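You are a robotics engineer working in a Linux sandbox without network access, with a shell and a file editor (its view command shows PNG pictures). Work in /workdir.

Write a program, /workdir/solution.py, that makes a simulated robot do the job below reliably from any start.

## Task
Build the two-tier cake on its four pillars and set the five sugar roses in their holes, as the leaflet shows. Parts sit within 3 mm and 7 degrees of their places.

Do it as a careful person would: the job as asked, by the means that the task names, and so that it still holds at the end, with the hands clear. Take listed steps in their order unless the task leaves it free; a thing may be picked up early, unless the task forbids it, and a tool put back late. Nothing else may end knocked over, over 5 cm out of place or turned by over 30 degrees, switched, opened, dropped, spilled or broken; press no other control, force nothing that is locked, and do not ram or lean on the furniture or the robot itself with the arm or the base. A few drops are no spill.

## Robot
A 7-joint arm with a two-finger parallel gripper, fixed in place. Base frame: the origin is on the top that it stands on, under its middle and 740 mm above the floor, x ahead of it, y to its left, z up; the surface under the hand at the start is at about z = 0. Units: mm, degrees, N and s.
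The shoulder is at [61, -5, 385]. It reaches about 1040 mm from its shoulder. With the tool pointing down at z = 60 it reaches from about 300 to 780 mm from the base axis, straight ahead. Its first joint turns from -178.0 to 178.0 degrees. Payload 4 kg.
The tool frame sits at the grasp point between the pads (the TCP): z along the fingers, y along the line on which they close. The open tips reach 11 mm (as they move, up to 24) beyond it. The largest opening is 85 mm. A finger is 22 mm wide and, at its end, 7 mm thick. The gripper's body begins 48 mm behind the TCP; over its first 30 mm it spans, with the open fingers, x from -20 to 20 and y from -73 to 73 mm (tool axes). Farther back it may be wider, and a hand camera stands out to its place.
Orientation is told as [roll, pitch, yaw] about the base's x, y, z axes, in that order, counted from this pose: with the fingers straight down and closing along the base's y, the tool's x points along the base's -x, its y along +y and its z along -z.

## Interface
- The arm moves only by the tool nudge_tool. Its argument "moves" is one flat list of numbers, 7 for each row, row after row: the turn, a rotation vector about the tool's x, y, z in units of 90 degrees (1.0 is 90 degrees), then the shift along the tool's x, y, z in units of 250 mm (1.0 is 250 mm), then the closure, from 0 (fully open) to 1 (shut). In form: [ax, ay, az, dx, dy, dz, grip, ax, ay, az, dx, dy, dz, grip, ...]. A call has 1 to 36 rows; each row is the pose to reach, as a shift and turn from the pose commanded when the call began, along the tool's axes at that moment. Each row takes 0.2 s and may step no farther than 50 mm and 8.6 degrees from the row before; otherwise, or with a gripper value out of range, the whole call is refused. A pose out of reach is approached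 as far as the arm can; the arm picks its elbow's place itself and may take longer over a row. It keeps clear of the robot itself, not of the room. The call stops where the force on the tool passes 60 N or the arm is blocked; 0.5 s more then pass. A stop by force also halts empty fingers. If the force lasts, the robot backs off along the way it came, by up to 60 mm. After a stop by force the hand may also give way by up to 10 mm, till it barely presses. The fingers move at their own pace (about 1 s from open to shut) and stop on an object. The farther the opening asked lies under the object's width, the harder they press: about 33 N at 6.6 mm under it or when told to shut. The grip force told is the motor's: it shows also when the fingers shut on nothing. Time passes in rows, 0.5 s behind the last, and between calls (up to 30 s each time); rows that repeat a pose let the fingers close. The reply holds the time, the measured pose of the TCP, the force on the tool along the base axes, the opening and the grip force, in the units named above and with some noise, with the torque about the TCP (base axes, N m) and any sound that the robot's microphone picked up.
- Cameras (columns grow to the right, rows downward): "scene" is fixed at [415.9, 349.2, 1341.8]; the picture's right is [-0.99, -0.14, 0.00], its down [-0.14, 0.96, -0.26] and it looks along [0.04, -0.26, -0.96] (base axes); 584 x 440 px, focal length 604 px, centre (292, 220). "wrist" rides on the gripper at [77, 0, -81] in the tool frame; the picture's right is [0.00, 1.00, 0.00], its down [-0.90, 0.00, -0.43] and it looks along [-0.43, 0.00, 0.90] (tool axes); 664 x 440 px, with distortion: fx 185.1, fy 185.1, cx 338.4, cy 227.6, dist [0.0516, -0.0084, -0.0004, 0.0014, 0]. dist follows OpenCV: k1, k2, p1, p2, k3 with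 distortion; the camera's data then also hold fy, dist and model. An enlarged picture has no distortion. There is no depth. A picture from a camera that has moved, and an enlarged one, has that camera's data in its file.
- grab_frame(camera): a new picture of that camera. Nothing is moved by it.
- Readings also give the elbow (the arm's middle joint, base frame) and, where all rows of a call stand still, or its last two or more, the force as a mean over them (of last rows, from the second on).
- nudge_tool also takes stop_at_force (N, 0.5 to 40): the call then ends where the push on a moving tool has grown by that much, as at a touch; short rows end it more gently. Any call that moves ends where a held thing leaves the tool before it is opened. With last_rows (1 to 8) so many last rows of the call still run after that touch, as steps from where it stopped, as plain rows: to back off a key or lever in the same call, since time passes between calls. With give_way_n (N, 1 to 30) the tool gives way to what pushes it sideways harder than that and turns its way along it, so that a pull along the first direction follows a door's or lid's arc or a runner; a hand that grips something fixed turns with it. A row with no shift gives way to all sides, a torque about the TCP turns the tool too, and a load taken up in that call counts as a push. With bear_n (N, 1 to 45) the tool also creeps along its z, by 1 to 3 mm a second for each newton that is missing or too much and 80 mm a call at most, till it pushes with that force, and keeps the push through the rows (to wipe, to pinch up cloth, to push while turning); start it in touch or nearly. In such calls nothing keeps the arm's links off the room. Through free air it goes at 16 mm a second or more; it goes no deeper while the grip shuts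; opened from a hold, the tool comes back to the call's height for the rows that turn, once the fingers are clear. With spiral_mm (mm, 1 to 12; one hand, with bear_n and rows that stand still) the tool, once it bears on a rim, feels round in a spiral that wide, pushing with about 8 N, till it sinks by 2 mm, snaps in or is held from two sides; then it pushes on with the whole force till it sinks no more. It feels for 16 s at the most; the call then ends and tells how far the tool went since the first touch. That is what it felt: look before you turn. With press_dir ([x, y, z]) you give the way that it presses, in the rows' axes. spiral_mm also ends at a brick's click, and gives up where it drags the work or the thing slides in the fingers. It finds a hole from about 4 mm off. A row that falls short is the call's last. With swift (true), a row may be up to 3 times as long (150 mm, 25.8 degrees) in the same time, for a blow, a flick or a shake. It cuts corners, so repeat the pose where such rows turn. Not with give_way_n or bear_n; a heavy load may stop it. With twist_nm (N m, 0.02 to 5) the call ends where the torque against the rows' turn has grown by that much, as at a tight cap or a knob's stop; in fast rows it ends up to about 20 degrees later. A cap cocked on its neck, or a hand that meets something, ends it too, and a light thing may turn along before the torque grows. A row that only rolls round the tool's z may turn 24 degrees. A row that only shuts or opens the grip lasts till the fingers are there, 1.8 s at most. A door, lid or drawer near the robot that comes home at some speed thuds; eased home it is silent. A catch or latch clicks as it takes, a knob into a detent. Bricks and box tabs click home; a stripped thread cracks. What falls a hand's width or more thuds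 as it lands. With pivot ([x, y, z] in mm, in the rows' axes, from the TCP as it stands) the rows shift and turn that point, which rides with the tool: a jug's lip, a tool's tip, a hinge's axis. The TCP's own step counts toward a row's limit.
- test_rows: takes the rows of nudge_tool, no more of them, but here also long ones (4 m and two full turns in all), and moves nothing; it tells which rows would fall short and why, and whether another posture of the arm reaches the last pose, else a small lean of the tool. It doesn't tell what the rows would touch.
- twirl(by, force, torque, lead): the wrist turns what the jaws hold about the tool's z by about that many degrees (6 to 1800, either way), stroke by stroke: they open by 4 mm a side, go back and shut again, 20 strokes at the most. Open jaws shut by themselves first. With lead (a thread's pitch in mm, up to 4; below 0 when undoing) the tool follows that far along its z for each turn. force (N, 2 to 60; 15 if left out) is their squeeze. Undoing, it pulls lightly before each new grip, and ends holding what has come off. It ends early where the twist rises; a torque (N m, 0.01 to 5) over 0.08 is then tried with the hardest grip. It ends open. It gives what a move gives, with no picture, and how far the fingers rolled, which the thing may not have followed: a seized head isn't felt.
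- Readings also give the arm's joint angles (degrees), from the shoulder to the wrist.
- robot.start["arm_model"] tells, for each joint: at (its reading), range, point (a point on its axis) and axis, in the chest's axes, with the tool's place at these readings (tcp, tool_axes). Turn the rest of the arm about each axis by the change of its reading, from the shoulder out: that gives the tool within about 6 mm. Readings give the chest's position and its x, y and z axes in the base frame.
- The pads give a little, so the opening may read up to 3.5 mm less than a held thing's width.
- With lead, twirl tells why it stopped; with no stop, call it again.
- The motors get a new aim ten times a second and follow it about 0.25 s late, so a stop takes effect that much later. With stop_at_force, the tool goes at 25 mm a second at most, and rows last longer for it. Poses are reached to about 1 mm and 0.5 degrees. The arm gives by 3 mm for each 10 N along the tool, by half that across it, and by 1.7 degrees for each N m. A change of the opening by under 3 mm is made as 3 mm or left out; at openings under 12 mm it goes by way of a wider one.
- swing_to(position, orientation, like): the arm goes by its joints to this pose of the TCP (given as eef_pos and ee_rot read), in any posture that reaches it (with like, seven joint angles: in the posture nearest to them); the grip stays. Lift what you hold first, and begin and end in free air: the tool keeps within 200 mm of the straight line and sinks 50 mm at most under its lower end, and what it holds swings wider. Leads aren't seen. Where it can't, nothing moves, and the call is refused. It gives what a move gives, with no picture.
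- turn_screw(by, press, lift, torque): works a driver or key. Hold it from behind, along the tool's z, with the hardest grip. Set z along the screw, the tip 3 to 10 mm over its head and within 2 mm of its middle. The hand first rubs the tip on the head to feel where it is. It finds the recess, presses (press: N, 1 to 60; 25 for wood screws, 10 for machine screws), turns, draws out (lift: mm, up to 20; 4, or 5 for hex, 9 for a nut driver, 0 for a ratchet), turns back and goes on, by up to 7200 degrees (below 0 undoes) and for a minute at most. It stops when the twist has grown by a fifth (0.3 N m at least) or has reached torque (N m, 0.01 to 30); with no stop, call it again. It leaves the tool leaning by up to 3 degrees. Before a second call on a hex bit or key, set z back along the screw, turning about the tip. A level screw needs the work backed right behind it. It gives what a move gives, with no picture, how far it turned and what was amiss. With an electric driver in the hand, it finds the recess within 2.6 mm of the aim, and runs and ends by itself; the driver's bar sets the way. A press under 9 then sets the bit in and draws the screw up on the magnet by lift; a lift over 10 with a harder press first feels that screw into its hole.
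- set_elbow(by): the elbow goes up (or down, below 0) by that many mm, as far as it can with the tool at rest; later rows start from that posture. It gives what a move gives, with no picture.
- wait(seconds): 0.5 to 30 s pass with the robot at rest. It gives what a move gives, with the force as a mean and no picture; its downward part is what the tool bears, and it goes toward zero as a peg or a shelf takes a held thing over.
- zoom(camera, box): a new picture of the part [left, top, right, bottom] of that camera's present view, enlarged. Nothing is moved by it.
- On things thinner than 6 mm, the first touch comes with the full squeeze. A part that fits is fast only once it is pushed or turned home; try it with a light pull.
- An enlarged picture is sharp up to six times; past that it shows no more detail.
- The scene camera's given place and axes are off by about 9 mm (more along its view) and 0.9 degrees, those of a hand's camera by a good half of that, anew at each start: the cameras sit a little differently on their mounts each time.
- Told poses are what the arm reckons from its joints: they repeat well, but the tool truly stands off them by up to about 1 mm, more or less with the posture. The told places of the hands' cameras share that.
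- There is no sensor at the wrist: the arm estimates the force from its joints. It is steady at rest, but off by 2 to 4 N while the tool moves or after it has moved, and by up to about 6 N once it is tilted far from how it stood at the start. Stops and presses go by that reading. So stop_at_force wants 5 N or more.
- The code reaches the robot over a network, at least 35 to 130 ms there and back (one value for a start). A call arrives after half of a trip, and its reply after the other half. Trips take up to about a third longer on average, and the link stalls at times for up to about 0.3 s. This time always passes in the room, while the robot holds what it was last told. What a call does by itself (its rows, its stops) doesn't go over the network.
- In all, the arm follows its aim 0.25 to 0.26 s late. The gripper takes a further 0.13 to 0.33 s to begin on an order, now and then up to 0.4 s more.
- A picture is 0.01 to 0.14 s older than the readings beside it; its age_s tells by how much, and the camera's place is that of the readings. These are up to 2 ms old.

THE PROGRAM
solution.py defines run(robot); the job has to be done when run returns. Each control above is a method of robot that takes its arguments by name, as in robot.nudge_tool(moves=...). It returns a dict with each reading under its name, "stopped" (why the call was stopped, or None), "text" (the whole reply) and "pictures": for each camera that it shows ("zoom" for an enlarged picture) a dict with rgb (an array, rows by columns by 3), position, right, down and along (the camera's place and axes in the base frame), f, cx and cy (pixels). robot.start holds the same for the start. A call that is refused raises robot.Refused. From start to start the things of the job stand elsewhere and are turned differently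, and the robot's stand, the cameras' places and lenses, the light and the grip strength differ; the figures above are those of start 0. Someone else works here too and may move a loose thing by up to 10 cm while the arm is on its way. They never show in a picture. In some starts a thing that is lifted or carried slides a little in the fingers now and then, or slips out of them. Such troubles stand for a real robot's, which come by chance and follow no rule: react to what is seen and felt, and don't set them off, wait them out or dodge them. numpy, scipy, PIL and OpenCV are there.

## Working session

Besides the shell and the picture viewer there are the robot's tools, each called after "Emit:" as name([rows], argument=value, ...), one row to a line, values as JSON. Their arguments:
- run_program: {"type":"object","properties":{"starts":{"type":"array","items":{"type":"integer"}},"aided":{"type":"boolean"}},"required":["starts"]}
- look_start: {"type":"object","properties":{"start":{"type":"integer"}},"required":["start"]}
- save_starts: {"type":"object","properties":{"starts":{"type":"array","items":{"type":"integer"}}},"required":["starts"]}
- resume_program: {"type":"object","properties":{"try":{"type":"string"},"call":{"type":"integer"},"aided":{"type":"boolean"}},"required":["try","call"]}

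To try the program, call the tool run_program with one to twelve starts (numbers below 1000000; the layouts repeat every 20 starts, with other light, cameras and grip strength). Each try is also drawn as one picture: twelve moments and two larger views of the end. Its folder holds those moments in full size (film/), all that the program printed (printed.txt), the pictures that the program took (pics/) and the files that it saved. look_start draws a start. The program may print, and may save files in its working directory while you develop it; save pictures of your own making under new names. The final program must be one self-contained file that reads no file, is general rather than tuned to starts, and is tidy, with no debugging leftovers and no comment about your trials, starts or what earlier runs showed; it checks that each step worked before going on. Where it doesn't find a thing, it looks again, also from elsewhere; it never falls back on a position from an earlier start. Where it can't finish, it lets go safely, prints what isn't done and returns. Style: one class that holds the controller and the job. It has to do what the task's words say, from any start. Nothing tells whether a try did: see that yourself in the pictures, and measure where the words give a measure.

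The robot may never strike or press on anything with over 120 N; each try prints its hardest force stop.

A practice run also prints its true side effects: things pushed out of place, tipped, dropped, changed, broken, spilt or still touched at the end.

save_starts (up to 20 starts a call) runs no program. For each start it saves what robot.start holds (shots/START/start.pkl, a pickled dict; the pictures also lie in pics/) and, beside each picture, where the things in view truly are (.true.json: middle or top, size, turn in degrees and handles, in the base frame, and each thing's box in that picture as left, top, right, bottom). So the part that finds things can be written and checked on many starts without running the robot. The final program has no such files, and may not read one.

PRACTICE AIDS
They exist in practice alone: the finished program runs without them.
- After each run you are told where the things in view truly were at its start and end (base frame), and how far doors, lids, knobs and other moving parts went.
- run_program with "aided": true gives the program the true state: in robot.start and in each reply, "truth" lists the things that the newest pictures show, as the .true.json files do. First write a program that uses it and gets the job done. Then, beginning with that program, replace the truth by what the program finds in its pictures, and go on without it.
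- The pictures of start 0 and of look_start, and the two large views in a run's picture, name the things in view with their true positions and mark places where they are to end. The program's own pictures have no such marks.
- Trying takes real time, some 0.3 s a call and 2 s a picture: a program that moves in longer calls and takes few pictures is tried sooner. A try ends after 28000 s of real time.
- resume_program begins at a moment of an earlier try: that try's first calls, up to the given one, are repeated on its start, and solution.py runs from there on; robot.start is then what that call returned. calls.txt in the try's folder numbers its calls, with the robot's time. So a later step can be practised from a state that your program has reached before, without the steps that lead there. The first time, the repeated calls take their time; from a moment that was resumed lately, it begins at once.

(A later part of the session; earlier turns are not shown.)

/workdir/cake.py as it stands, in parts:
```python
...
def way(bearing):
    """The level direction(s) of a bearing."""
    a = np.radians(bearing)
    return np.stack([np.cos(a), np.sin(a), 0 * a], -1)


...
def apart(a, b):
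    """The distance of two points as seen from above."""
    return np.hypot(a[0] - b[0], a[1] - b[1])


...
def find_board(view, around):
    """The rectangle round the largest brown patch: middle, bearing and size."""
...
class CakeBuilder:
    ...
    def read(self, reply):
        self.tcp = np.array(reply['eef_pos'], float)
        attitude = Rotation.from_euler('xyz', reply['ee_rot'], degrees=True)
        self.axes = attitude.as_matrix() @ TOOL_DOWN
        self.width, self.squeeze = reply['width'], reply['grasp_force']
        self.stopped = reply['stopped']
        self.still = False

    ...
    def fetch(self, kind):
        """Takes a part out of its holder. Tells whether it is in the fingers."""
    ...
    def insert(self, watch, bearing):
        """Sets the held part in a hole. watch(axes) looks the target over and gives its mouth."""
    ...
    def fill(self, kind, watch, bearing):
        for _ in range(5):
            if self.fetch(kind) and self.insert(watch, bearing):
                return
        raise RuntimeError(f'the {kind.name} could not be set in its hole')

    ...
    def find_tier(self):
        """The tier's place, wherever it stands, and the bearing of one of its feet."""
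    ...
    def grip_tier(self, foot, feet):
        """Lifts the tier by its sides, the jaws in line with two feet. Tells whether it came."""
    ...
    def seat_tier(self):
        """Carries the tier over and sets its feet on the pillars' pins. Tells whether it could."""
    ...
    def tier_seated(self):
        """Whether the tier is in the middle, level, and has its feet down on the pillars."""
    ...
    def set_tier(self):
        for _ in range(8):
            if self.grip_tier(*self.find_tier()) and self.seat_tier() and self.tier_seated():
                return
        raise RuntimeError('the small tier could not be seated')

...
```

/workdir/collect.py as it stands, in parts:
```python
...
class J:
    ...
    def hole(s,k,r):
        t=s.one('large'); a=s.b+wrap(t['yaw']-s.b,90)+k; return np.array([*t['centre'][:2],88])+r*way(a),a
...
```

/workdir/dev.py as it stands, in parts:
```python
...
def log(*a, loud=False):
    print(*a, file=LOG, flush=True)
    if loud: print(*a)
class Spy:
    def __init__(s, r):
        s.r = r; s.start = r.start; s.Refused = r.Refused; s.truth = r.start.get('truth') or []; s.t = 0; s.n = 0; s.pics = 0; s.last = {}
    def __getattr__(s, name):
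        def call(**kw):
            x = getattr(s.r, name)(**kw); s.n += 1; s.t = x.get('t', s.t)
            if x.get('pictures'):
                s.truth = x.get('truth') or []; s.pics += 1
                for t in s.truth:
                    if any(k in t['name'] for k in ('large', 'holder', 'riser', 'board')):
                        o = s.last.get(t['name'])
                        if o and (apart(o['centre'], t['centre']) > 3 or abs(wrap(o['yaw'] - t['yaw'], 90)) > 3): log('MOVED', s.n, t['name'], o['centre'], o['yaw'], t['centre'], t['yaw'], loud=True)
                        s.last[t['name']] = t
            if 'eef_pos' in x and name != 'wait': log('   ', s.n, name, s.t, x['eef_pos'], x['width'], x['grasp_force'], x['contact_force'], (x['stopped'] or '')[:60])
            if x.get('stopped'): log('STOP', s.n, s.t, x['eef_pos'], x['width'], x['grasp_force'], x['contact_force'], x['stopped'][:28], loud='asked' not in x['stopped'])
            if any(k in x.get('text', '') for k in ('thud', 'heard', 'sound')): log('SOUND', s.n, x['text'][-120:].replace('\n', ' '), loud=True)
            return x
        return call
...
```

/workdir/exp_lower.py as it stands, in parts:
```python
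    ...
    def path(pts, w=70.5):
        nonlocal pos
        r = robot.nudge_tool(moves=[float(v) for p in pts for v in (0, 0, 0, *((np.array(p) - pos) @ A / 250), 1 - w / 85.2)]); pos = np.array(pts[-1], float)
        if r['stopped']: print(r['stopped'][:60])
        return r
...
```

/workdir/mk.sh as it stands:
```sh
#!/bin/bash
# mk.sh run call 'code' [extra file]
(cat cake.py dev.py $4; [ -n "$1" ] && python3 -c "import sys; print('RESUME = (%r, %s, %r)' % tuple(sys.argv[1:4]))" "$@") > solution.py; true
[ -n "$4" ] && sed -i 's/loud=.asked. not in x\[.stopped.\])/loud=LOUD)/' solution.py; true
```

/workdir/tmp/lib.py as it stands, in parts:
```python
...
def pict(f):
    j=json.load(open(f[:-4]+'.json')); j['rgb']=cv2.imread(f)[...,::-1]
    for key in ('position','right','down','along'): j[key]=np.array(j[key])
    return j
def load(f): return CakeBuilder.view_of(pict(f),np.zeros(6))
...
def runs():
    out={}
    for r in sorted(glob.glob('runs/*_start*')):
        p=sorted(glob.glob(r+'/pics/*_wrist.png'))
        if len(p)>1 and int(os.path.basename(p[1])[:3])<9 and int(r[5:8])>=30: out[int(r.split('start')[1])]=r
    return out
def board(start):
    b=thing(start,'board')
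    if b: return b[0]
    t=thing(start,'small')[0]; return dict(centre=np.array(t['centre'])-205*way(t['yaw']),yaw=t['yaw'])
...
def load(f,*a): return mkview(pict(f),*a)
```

Emit:
save_starts(starts=[1120,1121,1122,1123,1124,1125,1126,1127,1128,1129,1130,1131,1132,1133,1134,1135,1136,1137,1138,1139])

```text
shots/1120: start.pkl, pics/000_scene.true.json, pics/000_wrist.true.json
shots/1121: start.pkl, pics/000_scene.true.json, pics/000_wrist.true.json
shots/1122: start.pkl, pics/000_scene.true.json, pics/000_wrist.true.json
shots/1123: start.pkl, pics/000_scene.true.json, pics/000_wrist.true.json
shots/1124: start.pkl, pics/000_scene.true.json, pics/000_wrist.true.json
shots/1125: start.pkl, pics/000_scene.true.json, pics/000_wrist.true.json
shots/1126: start.pkl, pics/000_scene.true.json, pics/000_wrist.true.json
shots/1127: start.pkl, pics/000_scene.true.json, pics/000_wrist.true.json
shots/1128: start.pkl, pics/000_scene.true.json, pics/000_wrist.true.json
shots/1129: start.pkl, pics/000_scene.true.json, pics/000_wrist.true.json
shots/1130: start.pkl, pics/000_scene.true.json, pics/000_wrist.true.json
shots/1131: start.pkl, pics/000_scene.true.json, pics/000_wrist.true.json
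shots/1132: start.pkl, pics/000_scene.true.json, pics/000_wrist.true.json
shots/1133: start.pkl, pics/000_scene.true.json, pics/000_wrist.true.json
shots/1134: start.pkl, pics/000_scene.true.json, pics/000_wrist.true.json
shots/1135: start.pkl, pics/000_scene.true.json, pics/000_wrist.true.json
shots/1136: start.pkl, pics/000_scene.true.json, pics/000_wrist.true.json
shots/1137: start.pkl, pics/000_scene.true.json, pics/000_wrist.true.json
shots/1138: start.pkl, pics/000_scene.true.json, pics/000_wrist.true.json
shots/1139: start.pkl, pics/000_scene.true.json, pics/000_wrist.true.json
```

```bash
cd /workdir && cat > tmp/b8.py <<'E'
from lib import *
import pickle
def stats(f):
    p=pict(f); im=p['rgb'].astype(np.float32); L=np.log(im+4); g=L[...,1]
    lum=L.min(-1); sel=(lum>np.percentile(lum,60))&(im.max(-1)<250); e=np.median(L[sel]-L[sel][:,1:2],0)
    hp=im[...,1]-cv2.GaussianBlur(im[...,1],(0,0),2); noise=1.48*np.median(abs(hp[sel]))/np.median(im[...,1][sel])
    a=cv2.GaussianBlur(im[...,1],(0,0),0.6); b=cv2.GaussianBlur(im[...,1],(0,0),2.5)
    G=lambda x: np.hypot(cv2.Sobel(x,5,1,0),cv2.Sobel(x,5,0,1))
    ga,gb=G(a),G(b); m=(gb>np.percentile(gb,98))&(ga>=cv2.dilate(ga,np.ones((1,3),np.uint8)))
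    d=p.get('dist',[0,0])
    return [np.percentile(g,80),e[0],e[0]-e[2],e[0]+e[2],noise*100,np.median(ga[m]/gb[m]),(im.max(-1)>=254).mean(),p['f'],d[0],p['cx'],p['cy'],im.shape[1]]
names='bright rg rb tint noise sharp sat f k1 cx cy w'.split()
A={int(d.split('/')[1]):stats(d+'/pics/000_wrist.png') for d in glob.glob('shots/1???') if os.path.exists(d+'/pics/000_wrist.png')}
B={s:stats(r+'/pics/000_wrist.png') for s,r in runs().items()}
K=np.array(list(A)); X=np.array(list(A.values())); Y=np.array(list(B.values()))
for i,n in enumerate(names):
    o=np.argsort(X[:,i]); print(n,'run %.2f..%.2f'%(Y[:,i].min(),Y[:,i].max()),'| low',' '.join('%d:%.2f'%(K[k],X[k,i]) for k in o[:4]),'| high',' '.join('%d:%.2f'%(K[k],X[k,i]) for k in o[::-1][:4]))
bad=[]
for s in K:
    f=[find_board(load('shots/%d/pics/000_%s.png'%(s,c)),400*way(0)) for c in ('scene','wrist')]
    f=sorted(filter(None,f),key=lambda b:-b.size.prod()); bad.append((round(apart(f[0].middle,board(s)['centre'])) if f else 999,int(s)))
print(sorted(bad)[-8:])
E
python3 tmp/b8.py | tail -20
```

```text
bright run 4.92..5.43 | low 1138:4.98 1039:4.98 1008:5.02 1071:5.02 | high 1014:5.53 1124:5.44 1022:5.43 1044:5.40
rg run -0.02..0.14 | low 1044:-0.05 1132:-0.02 1063:-0.02 1034:-0.02 | high 1077:0.11 1073:0.11 1074:0.11 1139:0.11
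rb run -0.05..0.25 | low 1044:-0.05 1034:-0.05 1104:-0.02 1132:-0.02 | high 1079:0.22 1077:0.21 1139:0.21 1069:0.21
tint run -0.07..0.06 | low 1110:-0.09 1065:-0.07 1015:-0.05 1068:-0.05 | high 1104:0.08 1115:0.07 1099:0.06 1073:0.05
noise run 0.58..2.27 | low 1031:0.52 1124:0.53 1072:0.55 1078:0.55 | high 1041:2.26 1057:2.04 1091:1.98 1060:1.97
sharp run 2.00..2.92 | low 1035:2.00 1102:2.01 1078:2.01 1041:2.03 | high 1057:2.97 1002:2.91 1011:2.91 1042:2.90
sat run 0.00..0.09 | low 1039:0.00 1009:0.00 1073:0.00 1095:0.00 | high 1014:0.22 1044:0.05 1066:0.05 1122:0.05
f run 185.10..185.10 | low 1096:185.10 1039:185.10 1128:185.10 1009:185.10 | high 1098:185.10 1014:185.10 1103:185.10 1036:185.10
k1 run 0.05..0.05 | low 1096:0.05 1039:0.05 1128:0.05 1009:0.05 | high 1098:0.05 1014:0.05 1103:0.05 1036:0.05
cx run 338.40..338.40 | low 1096:338.40 1039:338.40 1128:338.40 1009:338.40 | high 1098:338.40 1014:338.40 1103:338.40 1036:338.40
cy run 227.60..227.60 | low 1096:227.60 1039:227.60 1128:227.60 1009:227.60 | high 1098:227.60 1014:227.60 1103:227.60 1036:227.60
w run 664.00..664.00 | low 1096:664.00 1039:664.00 1128:664.00 1009:664.00 | high 1098:664.00 1014:664.00 1103:664.00 1036:664.00
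[(30, 1013), (34, 1040), (36, 1087), (37, 1070), (43, 1086), (48, 1077), (55, 1117), (101, 1025)]
```

```bash
cd /workdir && python3 - <<'E'
s=open('dev.py').read()
s=s.replace("class Spy:","""import sys
def _scored(fn, get):
    def f(*a, **k):
        r = fn(*a, **k); fr = sys._getframe(1); names = []
        while fr and len(names) < 2:
            if not fr.f_code.co_name.startswith('<') and fr.f_code.co_name != 'f' and fr.f_code.co_name not in names: names.append(fr.f_code.co_name)
            fr = fr.f_back
        log('SCORE', fn.__name__, '/'.join(names), get(r)); return r
    return f
fit = _scored(fit, lambda r: '%.3f' % r.score)
follow_head = _scored(follow_head, lambda r: '%.3f' % r[0])
scan_pillars = _scored(scan_pillars, lambda r: ' '.join('%.3f' % p[0] for p in r) or '0')
find_holes = _scored(find_holes, len)
find_heads = _scored(find_heads, len)
find_stem = _scored(find_stem, lambda r: int(r is not None))
least_squares = _scored(least_squares, lambda r: '%.3f' % r.fun.std())
class Spy:""",1)
open('dev.py','w').write(s)
E
./mk.sh
```

```text
(no output)
```

Emit:
run_program(starts=[1014,1044,1041,1138,1039,1079,1110,1025], aided=true)

```text
start 1014: the program ran to its end; ended at 389 s after 299 calls; force stops 0; side effects: none; picture: runs/083_start1014/film.png
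truly, at the start (base frame, mm): large iced cake middle [444.0, 35.0, 50.0], turned -178.0 degrees; cake pillar middle [601.0, 116.0, 73.0], turned -178.0 degrees; cake pillar middle [604.0, 67.0, 73.0], turned -178.0 degrees; cake pillar middle [606.0, 15.0, 73.0], turned -178.0 degrees; cake pillar middle [607.0, -33.0, 73.0], turned -178.0 degrees; pink sugar rose middle [688.0, 185.0, 39.0], turned -178.0 degrees; pink sugar rose middle [695.0, 20.0, 39.0], turned -178.0 degrees; yellow sugar rose middle [690.0, 130.0, 39.0], turned -178.0 degrees; yellow sugar rose middle [697.0, -35.0, 39.0], turned -178.0 degrees; small iced cake middle [238.0, 57.0, 74.0], turned -178.0 degrees; red sugar rose middle [693.0, 75.0, 42.0], turned -178.0 degrees; tiered cake leaflet middle [503.0, -256.0, 133.0], turned -178.0 degrees
truly, at the end (base frame, mm): large iced cake middle [445.0, 36.0, 50.0], turned -178.0 degrees; pink sugar rose middle [383.0, 33.0, 88.0], turned 93.0 degrees; pink sugar rose middle [506.0, 38.0, 88.0], turned 94.0 degrees; yellow sugar rose middle [443.0, 97.0, 88.0], turned -177.0 degrees; small iced cake middle [445.0, 36.0, 169.0], turned -177.0 degrees; red sugar rose middle [444.0, 36.0, 203.0], turned 137.0 degrees; wooden pastry board middle [443.0, 65.0, 6.0], turned -178.0 degrees; pillar holder middle [604.0, 42.0, 29.0], turned -178.0 degrees; beech riser middle [238.0, 56.0, 28.0], turned -178.0 degrees; tiered cake leaflet middle [503.0, -256.0, 133.0], turned -178.0 degrees; rose holder middle [692.0, 75.0, 25.0], turned -178.0 degrees
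SLID 148 pink rose [-0.5 -0.8  0.5] tilt 3 est err [-1.8 -0.4  1. ]
STOP 262 341.5 [443.5, 36.2, 189.0] 71.2 4.5 [0.4, -1.5, 0.7] stopped in row 5: the held t
tier_seated 274 True [  0.   0. 119.] 0 1.0
The cake is built.
t 389.4 calls 299 pics 66

start 1044: the program ran to its end; ended at 403 s after 297 calls; force stops 0; side effects: none; picture: runs/083_start1044/film.png
truly, at the start (base frame, mm): large iced cake middle [510.0, 16.0, 50.0], turned 180.0 degrees; cake pillar middle [656.0, 1.0, 73.0], turned 176.0 degrees; cake pillar middle [654.0, -48.0, 73.0], turned 176.0 degrees; cake pillar middle [649.0, -100.0, 73.0], turned 176.0 degrees; cake pillar middle [645.0, -148.0, 73.0], turned 176.0 degrees; pink sugar rose middle [750.0, 60.0, 39.0], turned 176.0 degrees; pink sugar rose middle [738.0, -105.0, 39.0], turned 176.0 degrees; yellow sugar rose middle [746.0, 5.0, 39.0], turned 176.0 degrees; yellow sugar rose middle [734.0, -160.0, 39.0], turned 176.0 degrees; small iced cake middle [289.0, -17.0, 74.0], turned 176.0 degrees; red sugar rose middle [742.0, -50.0, 42.0], turned 176.0 degrees; beech riser middle [289.0, -17.0, 28.0], turned 176.0 degrees
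truly, at the end (base frame, mm): large iced cake middle [509.0, 17.0, 50.0], turned 180.0 degrees; cake pillar middle [535.0, 43.0, 92.0], turned 111.0 degrees; pink sugar rose middle [571.0, 17.0, 88.0], turned 90.0 degrees; yellow sugar rose middle [510.0, 78.0, 88.0], turned 180.0 degrees; small iced cake middle [509.0, 17.0, 169.0], turned -180.0 degrees; red sugar rose middle [509.0, 17.0, 203.0], turned 131.0 degrees; wooden pastry board middle [493.0, -32.0, 6.0], turned 176.0 degrees; pillar holder middle [651.0, -74.0, 29.0], turned 176.0 degrees; beech riser middle [289.0, -17.0, 28.0], turned 176.0 degrees; rose holder middle [744.0, -50.0, 25.0], turned 176.0 degrees
tier_seated 272 True [  1.   1. 119.] 0 0.0
The cake is built.
t 402.8 calls 297 pics 65

start 1041: the program ran to its end; ended at 401 s after 299 calls; force stops 0; side effects: none; picture: runs/083_start1041/film.png
truly, at the start (base frame, mm): large iced cake middle [492.0, 53.0, 50.0], turned 177.0 degrees; cake pillar middle [657.0, 119.0, 73.0], turned 177.0 degrees; cake pillar middle [655.0, 70.0, 73.0], turned 177.0 degrees; cake pillar middle [651.0, 18.0, 73.0], turned 177.0 degrees; cake pillar middle [648.0, -31.0, 73.0], turned 177.0 degrees; pink sugar rose middle [750.0, 178.0, 39.0], turned 177.0 degrees; pink sugar rose middle [740.0, 13.0, 39.0], turned 177.0 degrees; yellow sugar rose middle [747.0, 123.0, 39.0], turned 177.0 degrees; yellow sugar rose middle [737.0, -41.0, 39.0], turned 177.0 degrees; small iced cake middle [290.0, 96.0, 74.0], turned 177.0 degrees; red sugar rose middle [744.0, 68.0, 42.0], turned 177.0 degrees; tiered cake leaflet middle [546.0, -236.0, 133.0], turned 178.0 degrees; pillar holder middle [652.0, 44.0, 29.0], turned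 177.0 degrees; wooden pastry board middle [494.0, 83.0, 6.0], turned 177.0 degrees
truly, at the end (base frame, mm): large iced cake middle [492.0, 54.0, 50.0], turned 177.0 degrees; pink sugar rose middle [430.0, 57.0, 88.0], turned 86.0 degrees; pink sugar rose middle [554.0, 50.0, 88.0], turned 86.0 degrees; yellow sugar rose middle [496.0, 115.0, 88.0], turned 176.0 degrees; small iced cake middle [491.0, 54.0, 169.0], turned 176.0 degrees; red sugar rose middle [491.0, 53.0, 203.0], turned 132.0 degrees; wooden pastry board middle [494.0, 83.0, 6.0], turned 177.0 degrees; pillar holder middle [652.0, 44.0, 29.0], turned 177.0 degrees; beech riser middle [289.0, 96.0, 28.0], turned 177.0 degrees; tiered cake leaflet middle [546.0, -236.0, 133.0], turned 178.0 degrees; rose holder middle [744.0, 68.0, 25.0], turned 176.0 degrees
SLID 176 pink rose [-1.2  0.2  0.9] tilt 3 est err [0.8 1.2 1.7]
tier_seated 274 True [  0.   0. 119.] 0 0.0
The cake is built.
t 400.6 calls 299 pics 66

start 1138: the program ran to its end; ended at 413 s after 296 calls; force stops 0; side effects: none; picture: runs/083_start1138/film.png
truly, at the start (base frame, mm): large iced cake middle [440.0, -16.0, 50.0], turned -178.0 degrees; cake pillar middle [597.0, 65.0, 73.0], turned -178.0 degrees; cake pillar middle [600.0, 17.0, 73.0], turned -178.0 degrees; cake pillar middle [602.0, -36.0, 73.0], turned -178.0 degrees; cake pillar middle [603.0, -84.0, 73.0], turned -178.0 degrees; pink sugar rose middle [685.0, 134.0, 39.0], turned -178.0 degrees; pink sugar rose middle [691.0, -31.0, 39.0], turned -178.0 degrees; yellow sugar rose middle [687.0, 79.0, 39.0], turned -178.0 degrees; yellow sugar rose middle [693.0, -86.0, 39.0], turned -178.0 degrees; small iced cake middle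 [234.0, 7.0, 74.0], turned -178.0 degrees; red sugar rose middle [689.0, 24.0, 42.0], turned -178.0 degrees; tiered cake leaflet middle [359.0, -298.0, 133.0], turned 178.0 degrees
truly, at the end (base frame, mm): large iced cake middle [440.0, -16.0, 50.0], turned -178.0 degrees; pink sugar rose middle [502.0, -14.0, 88.0], turned 92.0 degrees; yellow sugar rose middle [437.0, 45.0, 88.0], turned -177.0 degrees; small iced cake middle [440.0, -16.0, 169.0], turned -176.0 degrees; red sugar rose middle [439.0, -16.0, 203.0], turned 138.0 degrees; wooden pastry board middle [439.0, 14.0, 6.0], turned -178.0 degrees; pillar holder middle [601.0, -9.0, 29.0], turned -178.0 degrees; beech riser middle [234.0, 7.0, 28.0], turned -178.0 degrees; tiered cake leaflet middle [359.0, -298.0, 133.0], turned 178.0 degrees; rose holder middle [689.0, 23.0, 25.0], turned -178.0 degrees
tier_seated 271 True [  0.   0. 119.] 0 2.0
The cake is built.
t 413.0 calls 296 pics 66

start 1039: the program ran to its end; ended at 417 s after 299 calls; force stops 0; side effects: none; picture: runs/083_start1039/film.png
truly, at the start (base frame, mm): large iced cake middle [368.0, 303.0, 50.0], turned -130.0 degrees; cake pillar middle [414.0, 473.0, 73.0], turned -130.0 degrees; cake pillar middle [452.0, 443.0, 73.0], turned -130.0 degrees; cake pillar middle [492.0, 409.0, 73.0], turned -130.0 degrees; cake pillar middle [529.0, 376.0, 73.0], turned -130.0 degrees; pink sugar rose middle [423.0, 584.0, 39.0], turned -130.0 degrees; pink sugar rose middle [549.0, 477.0, 39.0], turned -130.0 degrees; yellow sugar rose middle [465.0, 549.0, 39.0], turned -130.0 degrees; yellow sugar rose middle [591.0, 442.0, 39.0], turned -130.0 degrees; small iced cake middle [212.0, 166.0, 74.0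], turned -130.0 degrees; red sugar rose middle [507.0, 513.0, 42.0], turned -130.0 degrees; tiered cake leaflet middle [604.0, 137.0, 133.0], turned -132.0 degrees; wooden pastry board middle [345.0, 322.0, 6.0], turned -130.0 degrees
truly, at the end (base frame, mm): large iced cake middle [367.0, 303.0, 50.0], turned -130.0 degrees; pink sugar rose middle [406.0, 350.0, 88.0], turned 140.0 degrees; yellow sugar rose middle [320.0, 343.0, 88.0], turned -131.0 degrees; small iced cake middle [366.0, 303.0, 169.0], turned -131.0 degrees; red sugar rose middle [366.0, 303.0, 203.0], turned -176.0 degrees; wooden pastry board middle [345.0, 322.0, 6.0], turned -130.0 degrees; pillar holder middle [471.0, 424.0, 29.0], turned -130.0 degrees; beech riser middle [212.0, 166.0, 28.0], turned -130.0 degrees; tiered cake leaflet middle [604.0, 137.0, 133.0], turned -132.0 degrees; rose holder middle [506.0, 512.0, 25.0], turned -130.0 degrees
SLID 148 pink rose [-0.5 -0.2  1. ] tilt 3 est err [ 0.3 -0.1  2.4]
tier_seated 274 True [ -1.   0. 119.] 0 -2.0
The cake is built.
t 416.6 calls 299 pics 66

start 1079: the program ran to its end; ended at 394 s after 298 calls; force stops 0; side effects: none; picture: runs/083_start1079/film.png
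truly, at the start (base frame, mm): large iced cake middle [368.0, 303.0, 50.0], turned -130.0 degrees; cake pillar middle [414.0, 473.0, 73.0], turned -130.0 degrees; cake pillar middle [452.0, 443.0, 73.0], turned -130.0 degrees; cake pillar middle [492.0, 409.0, 73.0], turned -130.0 degrees; cake pillar middle [529.0, 376.0, 73.0], turned -130.0 degrees; pink sugar rose middle [423.0, 584.0, 39.0], turned -130.0 degrees; pink sugar rose middle [549.0, 477.0, 39.0], turned -130.0 degrees; yellow sugar rose middle [465.0, 549.0, 39.0], turned -130.0 degrees; yellow sugar rose middle [591.0, 442.0, 39.0], turned -130.0 degrees; small iced cake middle [212.0, 166.0, 74.0], turned -130.0 degrees; red sugar rose middle [507.0, 513.0, 42.0], turned -130.0 degrees; pillar holder middle [471.0, 425.0, 29.0], turned -130.0 degrees; tiered cake leaflet middle [604.0, 137.0, 133.0], turned -132.0 degrees; wooden pastry board middle [345.0, 322.0, 6.0], turned -130.0 degrees; rose holder middle [507.0, 513.0, 25.0], turned -130.0 degrees
truly, at the end (base frame, mm): large iced cake middle [368.0, 303.0, 50.0], turned -130.0 degrees; pink sugar rose middle [328.0, 256.0, 88.0], turned 123.0 degrees; pink sugar rose middle [408.0, 350.0, 88.0], turned 140.0 degrees; yellow sugar rose middle [320.0, 343.0, 88.0], turned -130.0 degrees; small iced cake middle [369.0, 303.0, 169.0], turned -130.0 degrees; red sugar rose middle [369.0, 303.0, 203.0], turned -175.0 degrees; wooden pastry board middle [345.0, 322.0, 6.0], turned -130.0 degrees; pillar holder middle [470.0, 423.0, 29.0], turned -130.0 degrees; tiered cake leaflet middle [604.0, 137.0, 133.0], turned -132.0 degrees; beech riser middle [212.0, 166.0, 28.0], turned -130.0 degrees; rose holder middle [506.0, 512.0, 25.0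], turned -130.0 degrees
SLID 91 pillar [0.1 0.3 4.5] tilt 0 est err [-0.1  0.   2.9]
tier_seated 273 True [  0.   1. 119.] 0 0.0
The cake is built.
t 394.1 calls 298 pics 65

start 1110: the program ran to its end; ended at 405 s after 297 calls; force stops 0; side effects: none; picture: runs/083_start1110/film.png
truly, at the start (base frame, mm): large iced cake middle [464.0, 53.0, 50.0], turned -180.0 degrees; cake pillar middle [623.0, 129.0, 73.0], turned -180.0 degrees; cake pillar middle [625.0, 80.0, 73.0], turned -180.0 degrees; cake pillar middle [624.0, 28.0, 73.0], turned -180.0 degrees; cake pillar middle [624.0, -21.0, 73.0], turned -180.0 degrees; pink sugar rose middle [713.0, 194.0, 39.0], turned -180.0 degrees; pink sugar rose middle [714.0, 29.0, 39.0], turned -180.0 degrees; yellow sugar rose middle [713.0, 139.0, 39.0], turned -180.0 degrees; yellow sugar rose middle [714.0, -26.0, 39.0], turned -180.0 degrees; small iced cake middle [258.0, 83.0, 74.0], turned -180.0 degrees; red sugar rose middle [713.0, 84.0, 42.0], turned -180.0 degrees; tiered cake leaflet middle [507.0, -232.0, 133.0], turned -177.0 degrees; pillar holder middle [624.0, 54.0, 29.0], turned -180.0 degrees; wooden pastry board middle [463.0, 83.0, 6.0], turned -180.0 degrees; rose holder middle [713.0, 84.0, 25.0], turned -180.0 degrees; beech riser middle [258.0, 83.0, 28.0], turned -180.0 degrees
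truly, at the end (base frame, mm): large iced cake middle [464.0, 54.0, 50.0], turned -180.0 degrees; pink sugar rose middle [403.0, 53.0, 88.0], turned 90.0 degrees; pink sugar rose middle [526.0, 54.0, 88.0], turned 91.0 degrees; yellow sugar rose middle [465.0, 115.0, 88.0], turned -168.0 degrees; small iced cake middle [463.0, 54.0, 169.0], turned -179.0 degrees; red sugar rose middle [463.0, 54.0, 203.0], turned 135.0 degrees; wooden pastry board middle [463.0, 83.0, 6.0], turned -180.0 degrees; pillar holder middle [622.0, 54.0, 29.0], turned -179.0 degrees; beech riser middle [258.0, 83.0, 28.0], turned -180.0 degrees; tiered cake leaflet middle [507.0, -232.0, 133.0], turned -177.0 degrees; rose holder middle [711.0, 84.0, 25.0], turned -180.0 degrees
SLID 258 small tier [2.5 0.1 6. ] tilt 0 est err [-0.6  0.7  2.5]
tier_seated 272 True [ -1.   0. 119.] 0 1.0
The cake is built.
t 405.2 calls 297 pics 65

start 1025: the program ran to its end; ended at 397 s after 297 calls; force stops 0; side effects: none; picture: runs/083_start1025/film.png
truly, at the start (base frame, mm): large iced cake middle [444.0, -46.0, 50.0], turned -178.0 degrees; cake pillar middle [601.0, 35.0, 73.0], turned -178.0 degrees; cake pillar middle [604.0, -14.0, 73.0], turned -178.0 degrees; cake pillar middle [606.0, -66.0, 73.0], turned -178.0 degrees; cake pillar middle [607.0, -115.0, 73.0], turned -178.0 degrees; pink sugar rose middle [689.0, 103.0, 39.0], turned -178.0 degrees; pink sugar rose middle [695.0, -62.0, 39.0], turned -178.0 degrees; yellow sugar rose middle [691.0, 48.0, 39.0], turned -178.0 degrees; yellow sugar rose middle [697.0, -117.0, 39.0], turned -178.0 degrees; small iced cake middle [238.0, -23.0, 74.0], turned -178.0 degrees; red sugar rose middle [693.0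, -7.0, 42.0], turned -178.0 degrees; pillar holder middle [604.0, -40.0, 29.0], turned -178.0 degrees; wooden pastry board middle [443.0, -16.0, 6.0], turned -178.0 degrees; rose holder middle [693.0, -7.0, 25.0], turned -178.0 degrees
truly, at the end (base frame, mm): large iced cake middle [443.0, -45.0, 50.0], turned -179.0 degrees; cake pillar middle [416.0, -20.0, 92.0], turned 45.0 degrees; cake pillar middle [418.0, -72.0, 92.0], turned 131.0 degrees; cake pillar middle [468.0, -19.0, 92.0], turned 98.0 degrees; pink sugar rose middle [381.0, -46.0, 88.0], turned 91.0 degrees; pink sugar rose middle [504.0, -44.0, 88.0], turned 92.0 degrees; yellow sugar rose middle [441.0, 16.0, 88.0], turned -178.0 degrees; yellow sugar rose middle [444.0, -107.0, 88.0], turned -179.0 degrees; small iced cake middle [444.0, -45.0, 169.0], turned -178.0 degrees; red sugar rose middle [443.0, -45.0, 203.0], turned 137.0 degrees; wooden pastry board middle [443.0, -16.0, 6.0], turned -178.0 degrees; pillar holder middle [606.0, -40.0, 29.0], turned -179.0 degrees; beech riser middle [238.0, -22.0, 28.0], turned -178.0 degrees; tiered cake leaflet middle [341.0, -330.0, 133.0], turned -177.0 degrees; rose holder middle [694.0, -7.0, 25.0], turned -178.0 degrees
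truly, parts that move: door lever turns from 0 (shut) to 40 (open) degrees: -0 at the start, -0 to -0 on the way, -0 at the end
SLID 257 small tier [ 4.1 -0.9  8.8] tilt 1 est err [0.3 0.9 1.3]
tier_seated 272 True [  1.   0. 119.] 0 1.0
The cake is built.
t 396.9 calls 297 pics 65
```

```bash
cd /workdir && cat > tmp/sc.py <<'E'
import sys,glob,collections,numpy as np
D=collections.defaultdict(list)
for g in sys.argv[1:]:
  for f in glob.glob('runs/%s*/log.txt'%g):
    for l in open(f):
        if l.startswith('SCORE'):
            p=l.split()
            for v in p[3:]: D[p[1],p[2]].append((float(v),f.split('start')[1].split('/')[0]))
for k,v in sorted(D.items()):
    v.sort(); print(*k,len(v),'low',' '.join('%g(%s)'%x for x in v[:4]),'med %g max %g'%(v[len(v)//2][0],v[-1][0]))
E
python3 tmp/sc.py 083 | cut -c1-170
```

```text
find_heads seated/insert 40 low 1(1014) 1(1014) 1(1014) 1(1014) med 1 max 1
find_heads spot_cake/calibrate 32 low 0(1014) 0(1014) 0(1014) 0(1014) med 0 max 0
find_heads spot_cake/survey 8 low 0(1014) 0(1025) 0(1041) 0(1044) med 0 max 2
find_heads spot_cake/watch_cake 64 low 0(1014) 0(1014) 0(1014) 0(1014) med 0 max 3
find_heads standing/fetch 40 low 1(1014) 1(1014) 1(1014) 1(1014) med 1 max 3
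find_heads standing/next_part 24 low 6(1014) 6(1014) 6(1014) 6(1025) med 6 max 6
find_holes calibrate/run 32 low 8(1014) 8(1014) 8(1014) 8(1014) med 8 max 8
find_holes insert/fill 72 low 1(1014) 1(1014) 1(1014) 1(1014) med 1 max 1
find_holes seated/insert 32 low 0(1014) 0(1014) 0(1014) 0(1014) med 0 max 0
find_holes spot_cake/calibrate 32 low 8(1014) 8(1014) 8(1014) 8(1014) med 8 max 8
find_holes spot_cake/survey 8 low 8(1014) 8(1041) 8(1044) 8(1110) med 8 max 9
find_holes spot_cake/watch_cake 64 low 1(1014) 1(1025) 1(1039) 1(1041) med 5 max 8
find_holes spot_tier/find_tier 24 low 1(1014) 1(1014) 1(1025) 1(1025) med 2 max 5
find_holes spot_tier/grip_tier 8 low 1(1014) 1(1025) 1(1039) 1(1041) med 1 max 1
find_holes spot_tier/tier_seated 8 low 1(1014) 1(1025) 1(1039) 1(1041) med 1 max 1
find_holes watch/insert 8 low 1(1014) 1(1025) 1(1039) 1(1041) med 1 max 1
find_stem measure_held/insert 80 low 1(1014) 1(1014) 1(1014) 1(1014) med 1 max 1
fit cake_under/seat_tier 8 low 0.473(1014) 0.486(1110) 0.494(1041) 0.548(1079) med 0.555 max 0.641
fit fit_tier/sight_tier 16 low 0.462(1110) 0.489(1044) 0.504(1025) 0.522(1025) med 0.546 max 0.619
fit fit_tier/spot_tier 37 low 0.207(1110) 0.21(1014) 0.218(1025) 0.221(1039) med 0.522 max 0.678
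fit measure_held/grip_tier 8 low 0.621(1041) 0.636(1110) 0.643(1039) 0.656(1014) med 0.656 max 0.701
fit measure_held/insert 36 low 0.557(1025) 0.591(1039) 0.593(1041) 0.595(1039) med 0.632 max 0.71
fit measure_held/seat_tier 8 low 0.539(1110) 0.551(1014) 0.553(1041) 0.566(1025) med 0.591 max 0.627
fit pillar_slid/insert 32 low 0.493(1025) 0.557(1041) 0.592(1079) 0.605(1138) med 0.685 max 0.766
fit standing/fetch 63 low 0.369(1039) 0.376(1039) 0.378(1041) 0.396(1110) med 0.564 max 0.662
fit standing/next_part 32 low 0.519(1025) 0.541(1025) 0.543(1039) 0.545(1041) med 0.576 max 0.664
follow_head measure_held/insert 80 low 0.566(1079) 0.61(1044) 0.633(1044) 0.663(1041) med 0.799 max 0.915
least_squares calibrate/run 8 low 0.038(1110) 0.051(1079) 0.057(1039) 0.057(1044) med 0.063 max 0.078
scan_pillars standing/fetch 63 low 0.703(1014) 0.731(1014) 0.738(1041) 0.778(1025) med 0.928 max 0.962
scan_pillars standing/next_part 39 low 0.756(1110) 0.806(1044) 0.814(1025) 0.867(1025) med 0.952 max 0.978
```

```bash
cd /workdir && python3 - <<'E'
import cv2,numpy as np,glob,json
a=cv2.imread('start0/pics/000_scene.png'); a=cv2.resize(a[130:380,130:460],None,fx=3,fy=3,interpolation=cv2.INTER_CUBIC)
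print(a.shape, glob.glob('start0/*'), glob.glob('start0/pics/*'), glob.glob('pics/*')[:10])
cv2.imwrite('tmp/m.png',a)
E
```

```text
(750, 990, 3) ['start0/pics'] ['start0/pics/000_scene.png', 'start0/pics/000_wrist.json', 'start0/pics/000_scene.json', 'start0/pics/000_wrist.png'] []
```

View /workdir/tmp/m.png

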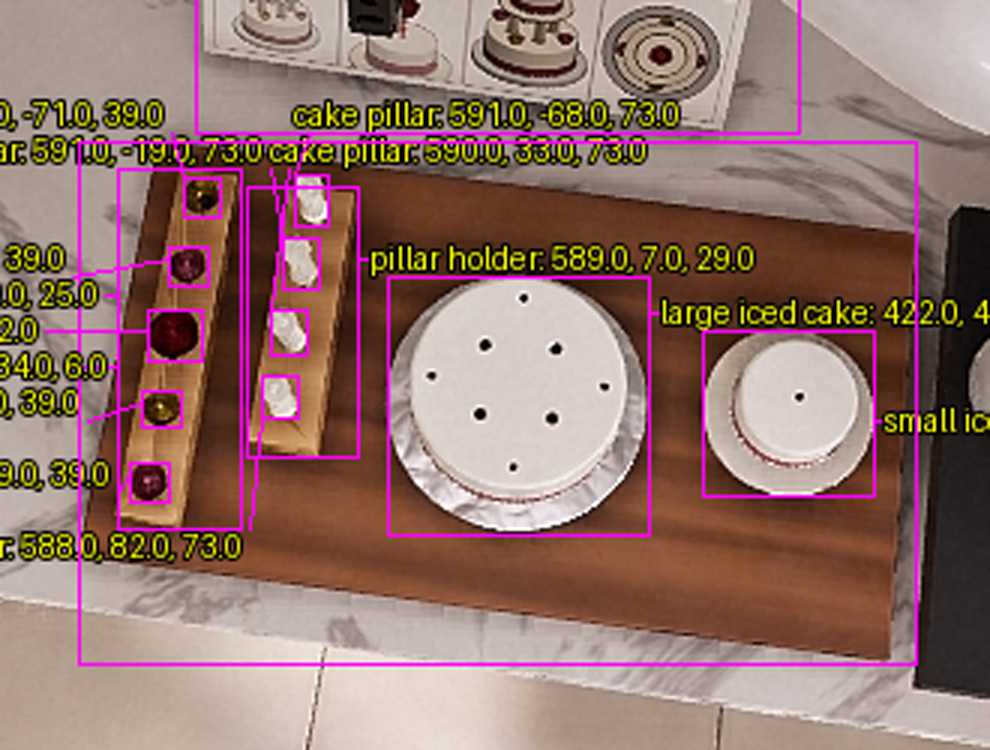

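View /workdir/runs/075_start186/film.png

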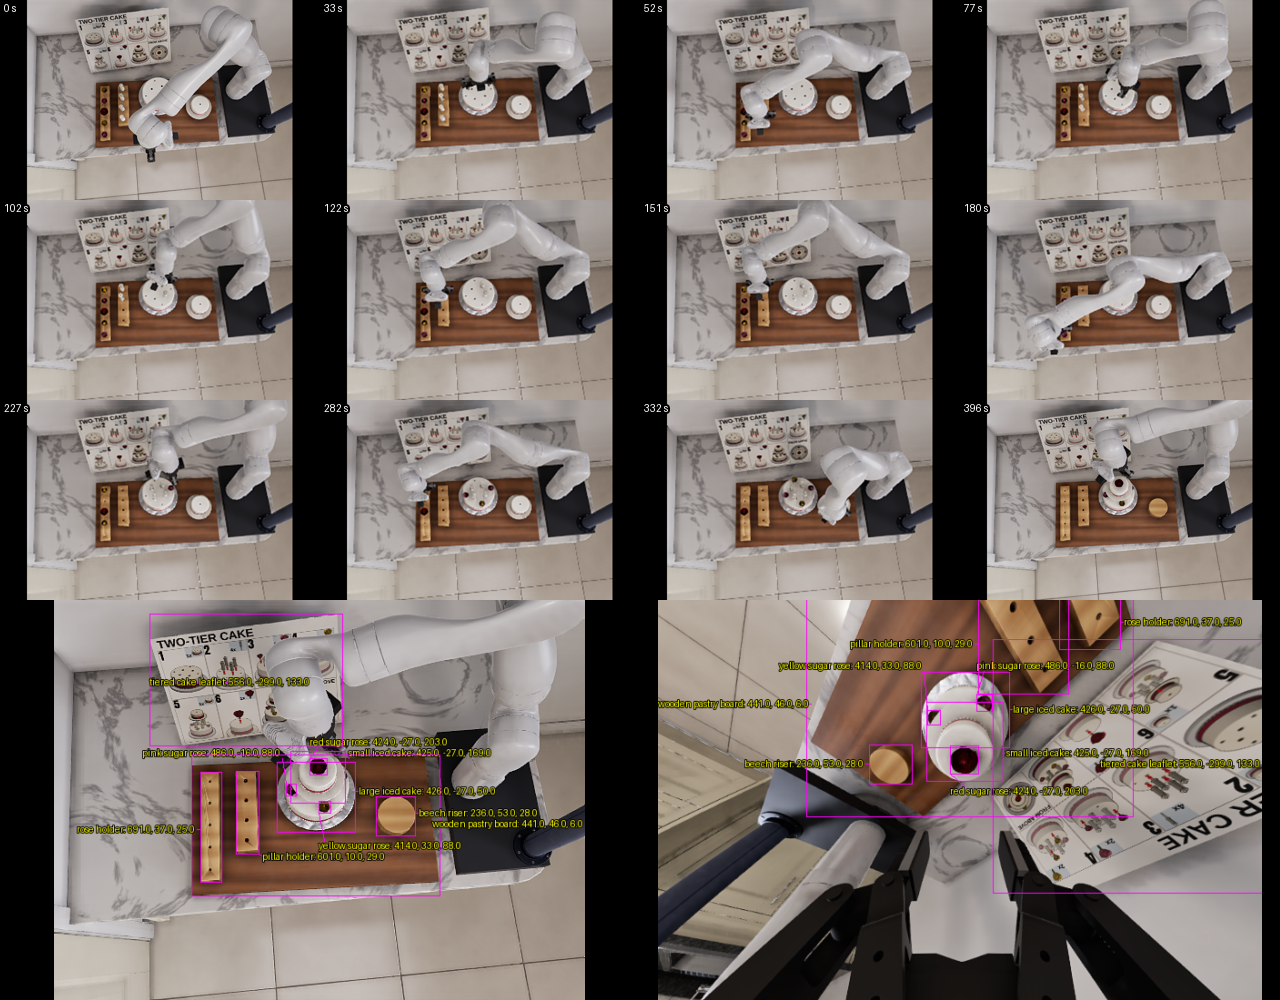

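```bash
cd /workdir && python3 - <<'E'
s=open('cake.py').read()
def rep(a,b,n=1):
    global s
    assert s.count(a)==n,(a,s.count(a)); s=s.replace(a,b)
rep('''            if self.fetch(kind) and self.insert(watch, bearing):
                return
''','''            if not self.fetch(kind):
                print(f'The {kind.name} did not come out of its holder.')
            elif not self.insert(watch, bearing):
                print(f'The {kind.name} is not in its hole.')
            else:
                return
''')
rep('''            if self.grip_tier(*self.find_tier()) and self.seat_tier() and self.tier_seated():
                return
''','''            if not self.grip_tier(*self.find_tier()):
                print('The small tier did not come up in the fingers.')
            elif not self.seat_tier():
                print('The small tier could not be brought onto the pillars.')
            elif not self.tier_seated():
                print('The small tier is not down on the pillars.')
            else:
                return
''')
open('cake.py','w').write(s)
E
cp cake.py solution.py; cp cake.py cake_v4.py; python3 -m pyflakes solution.py 2>&1 | head; python3 -c "import solution"; awk 'length>100' solution.py
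```

```text
python3.13: No module named pyflakes
```

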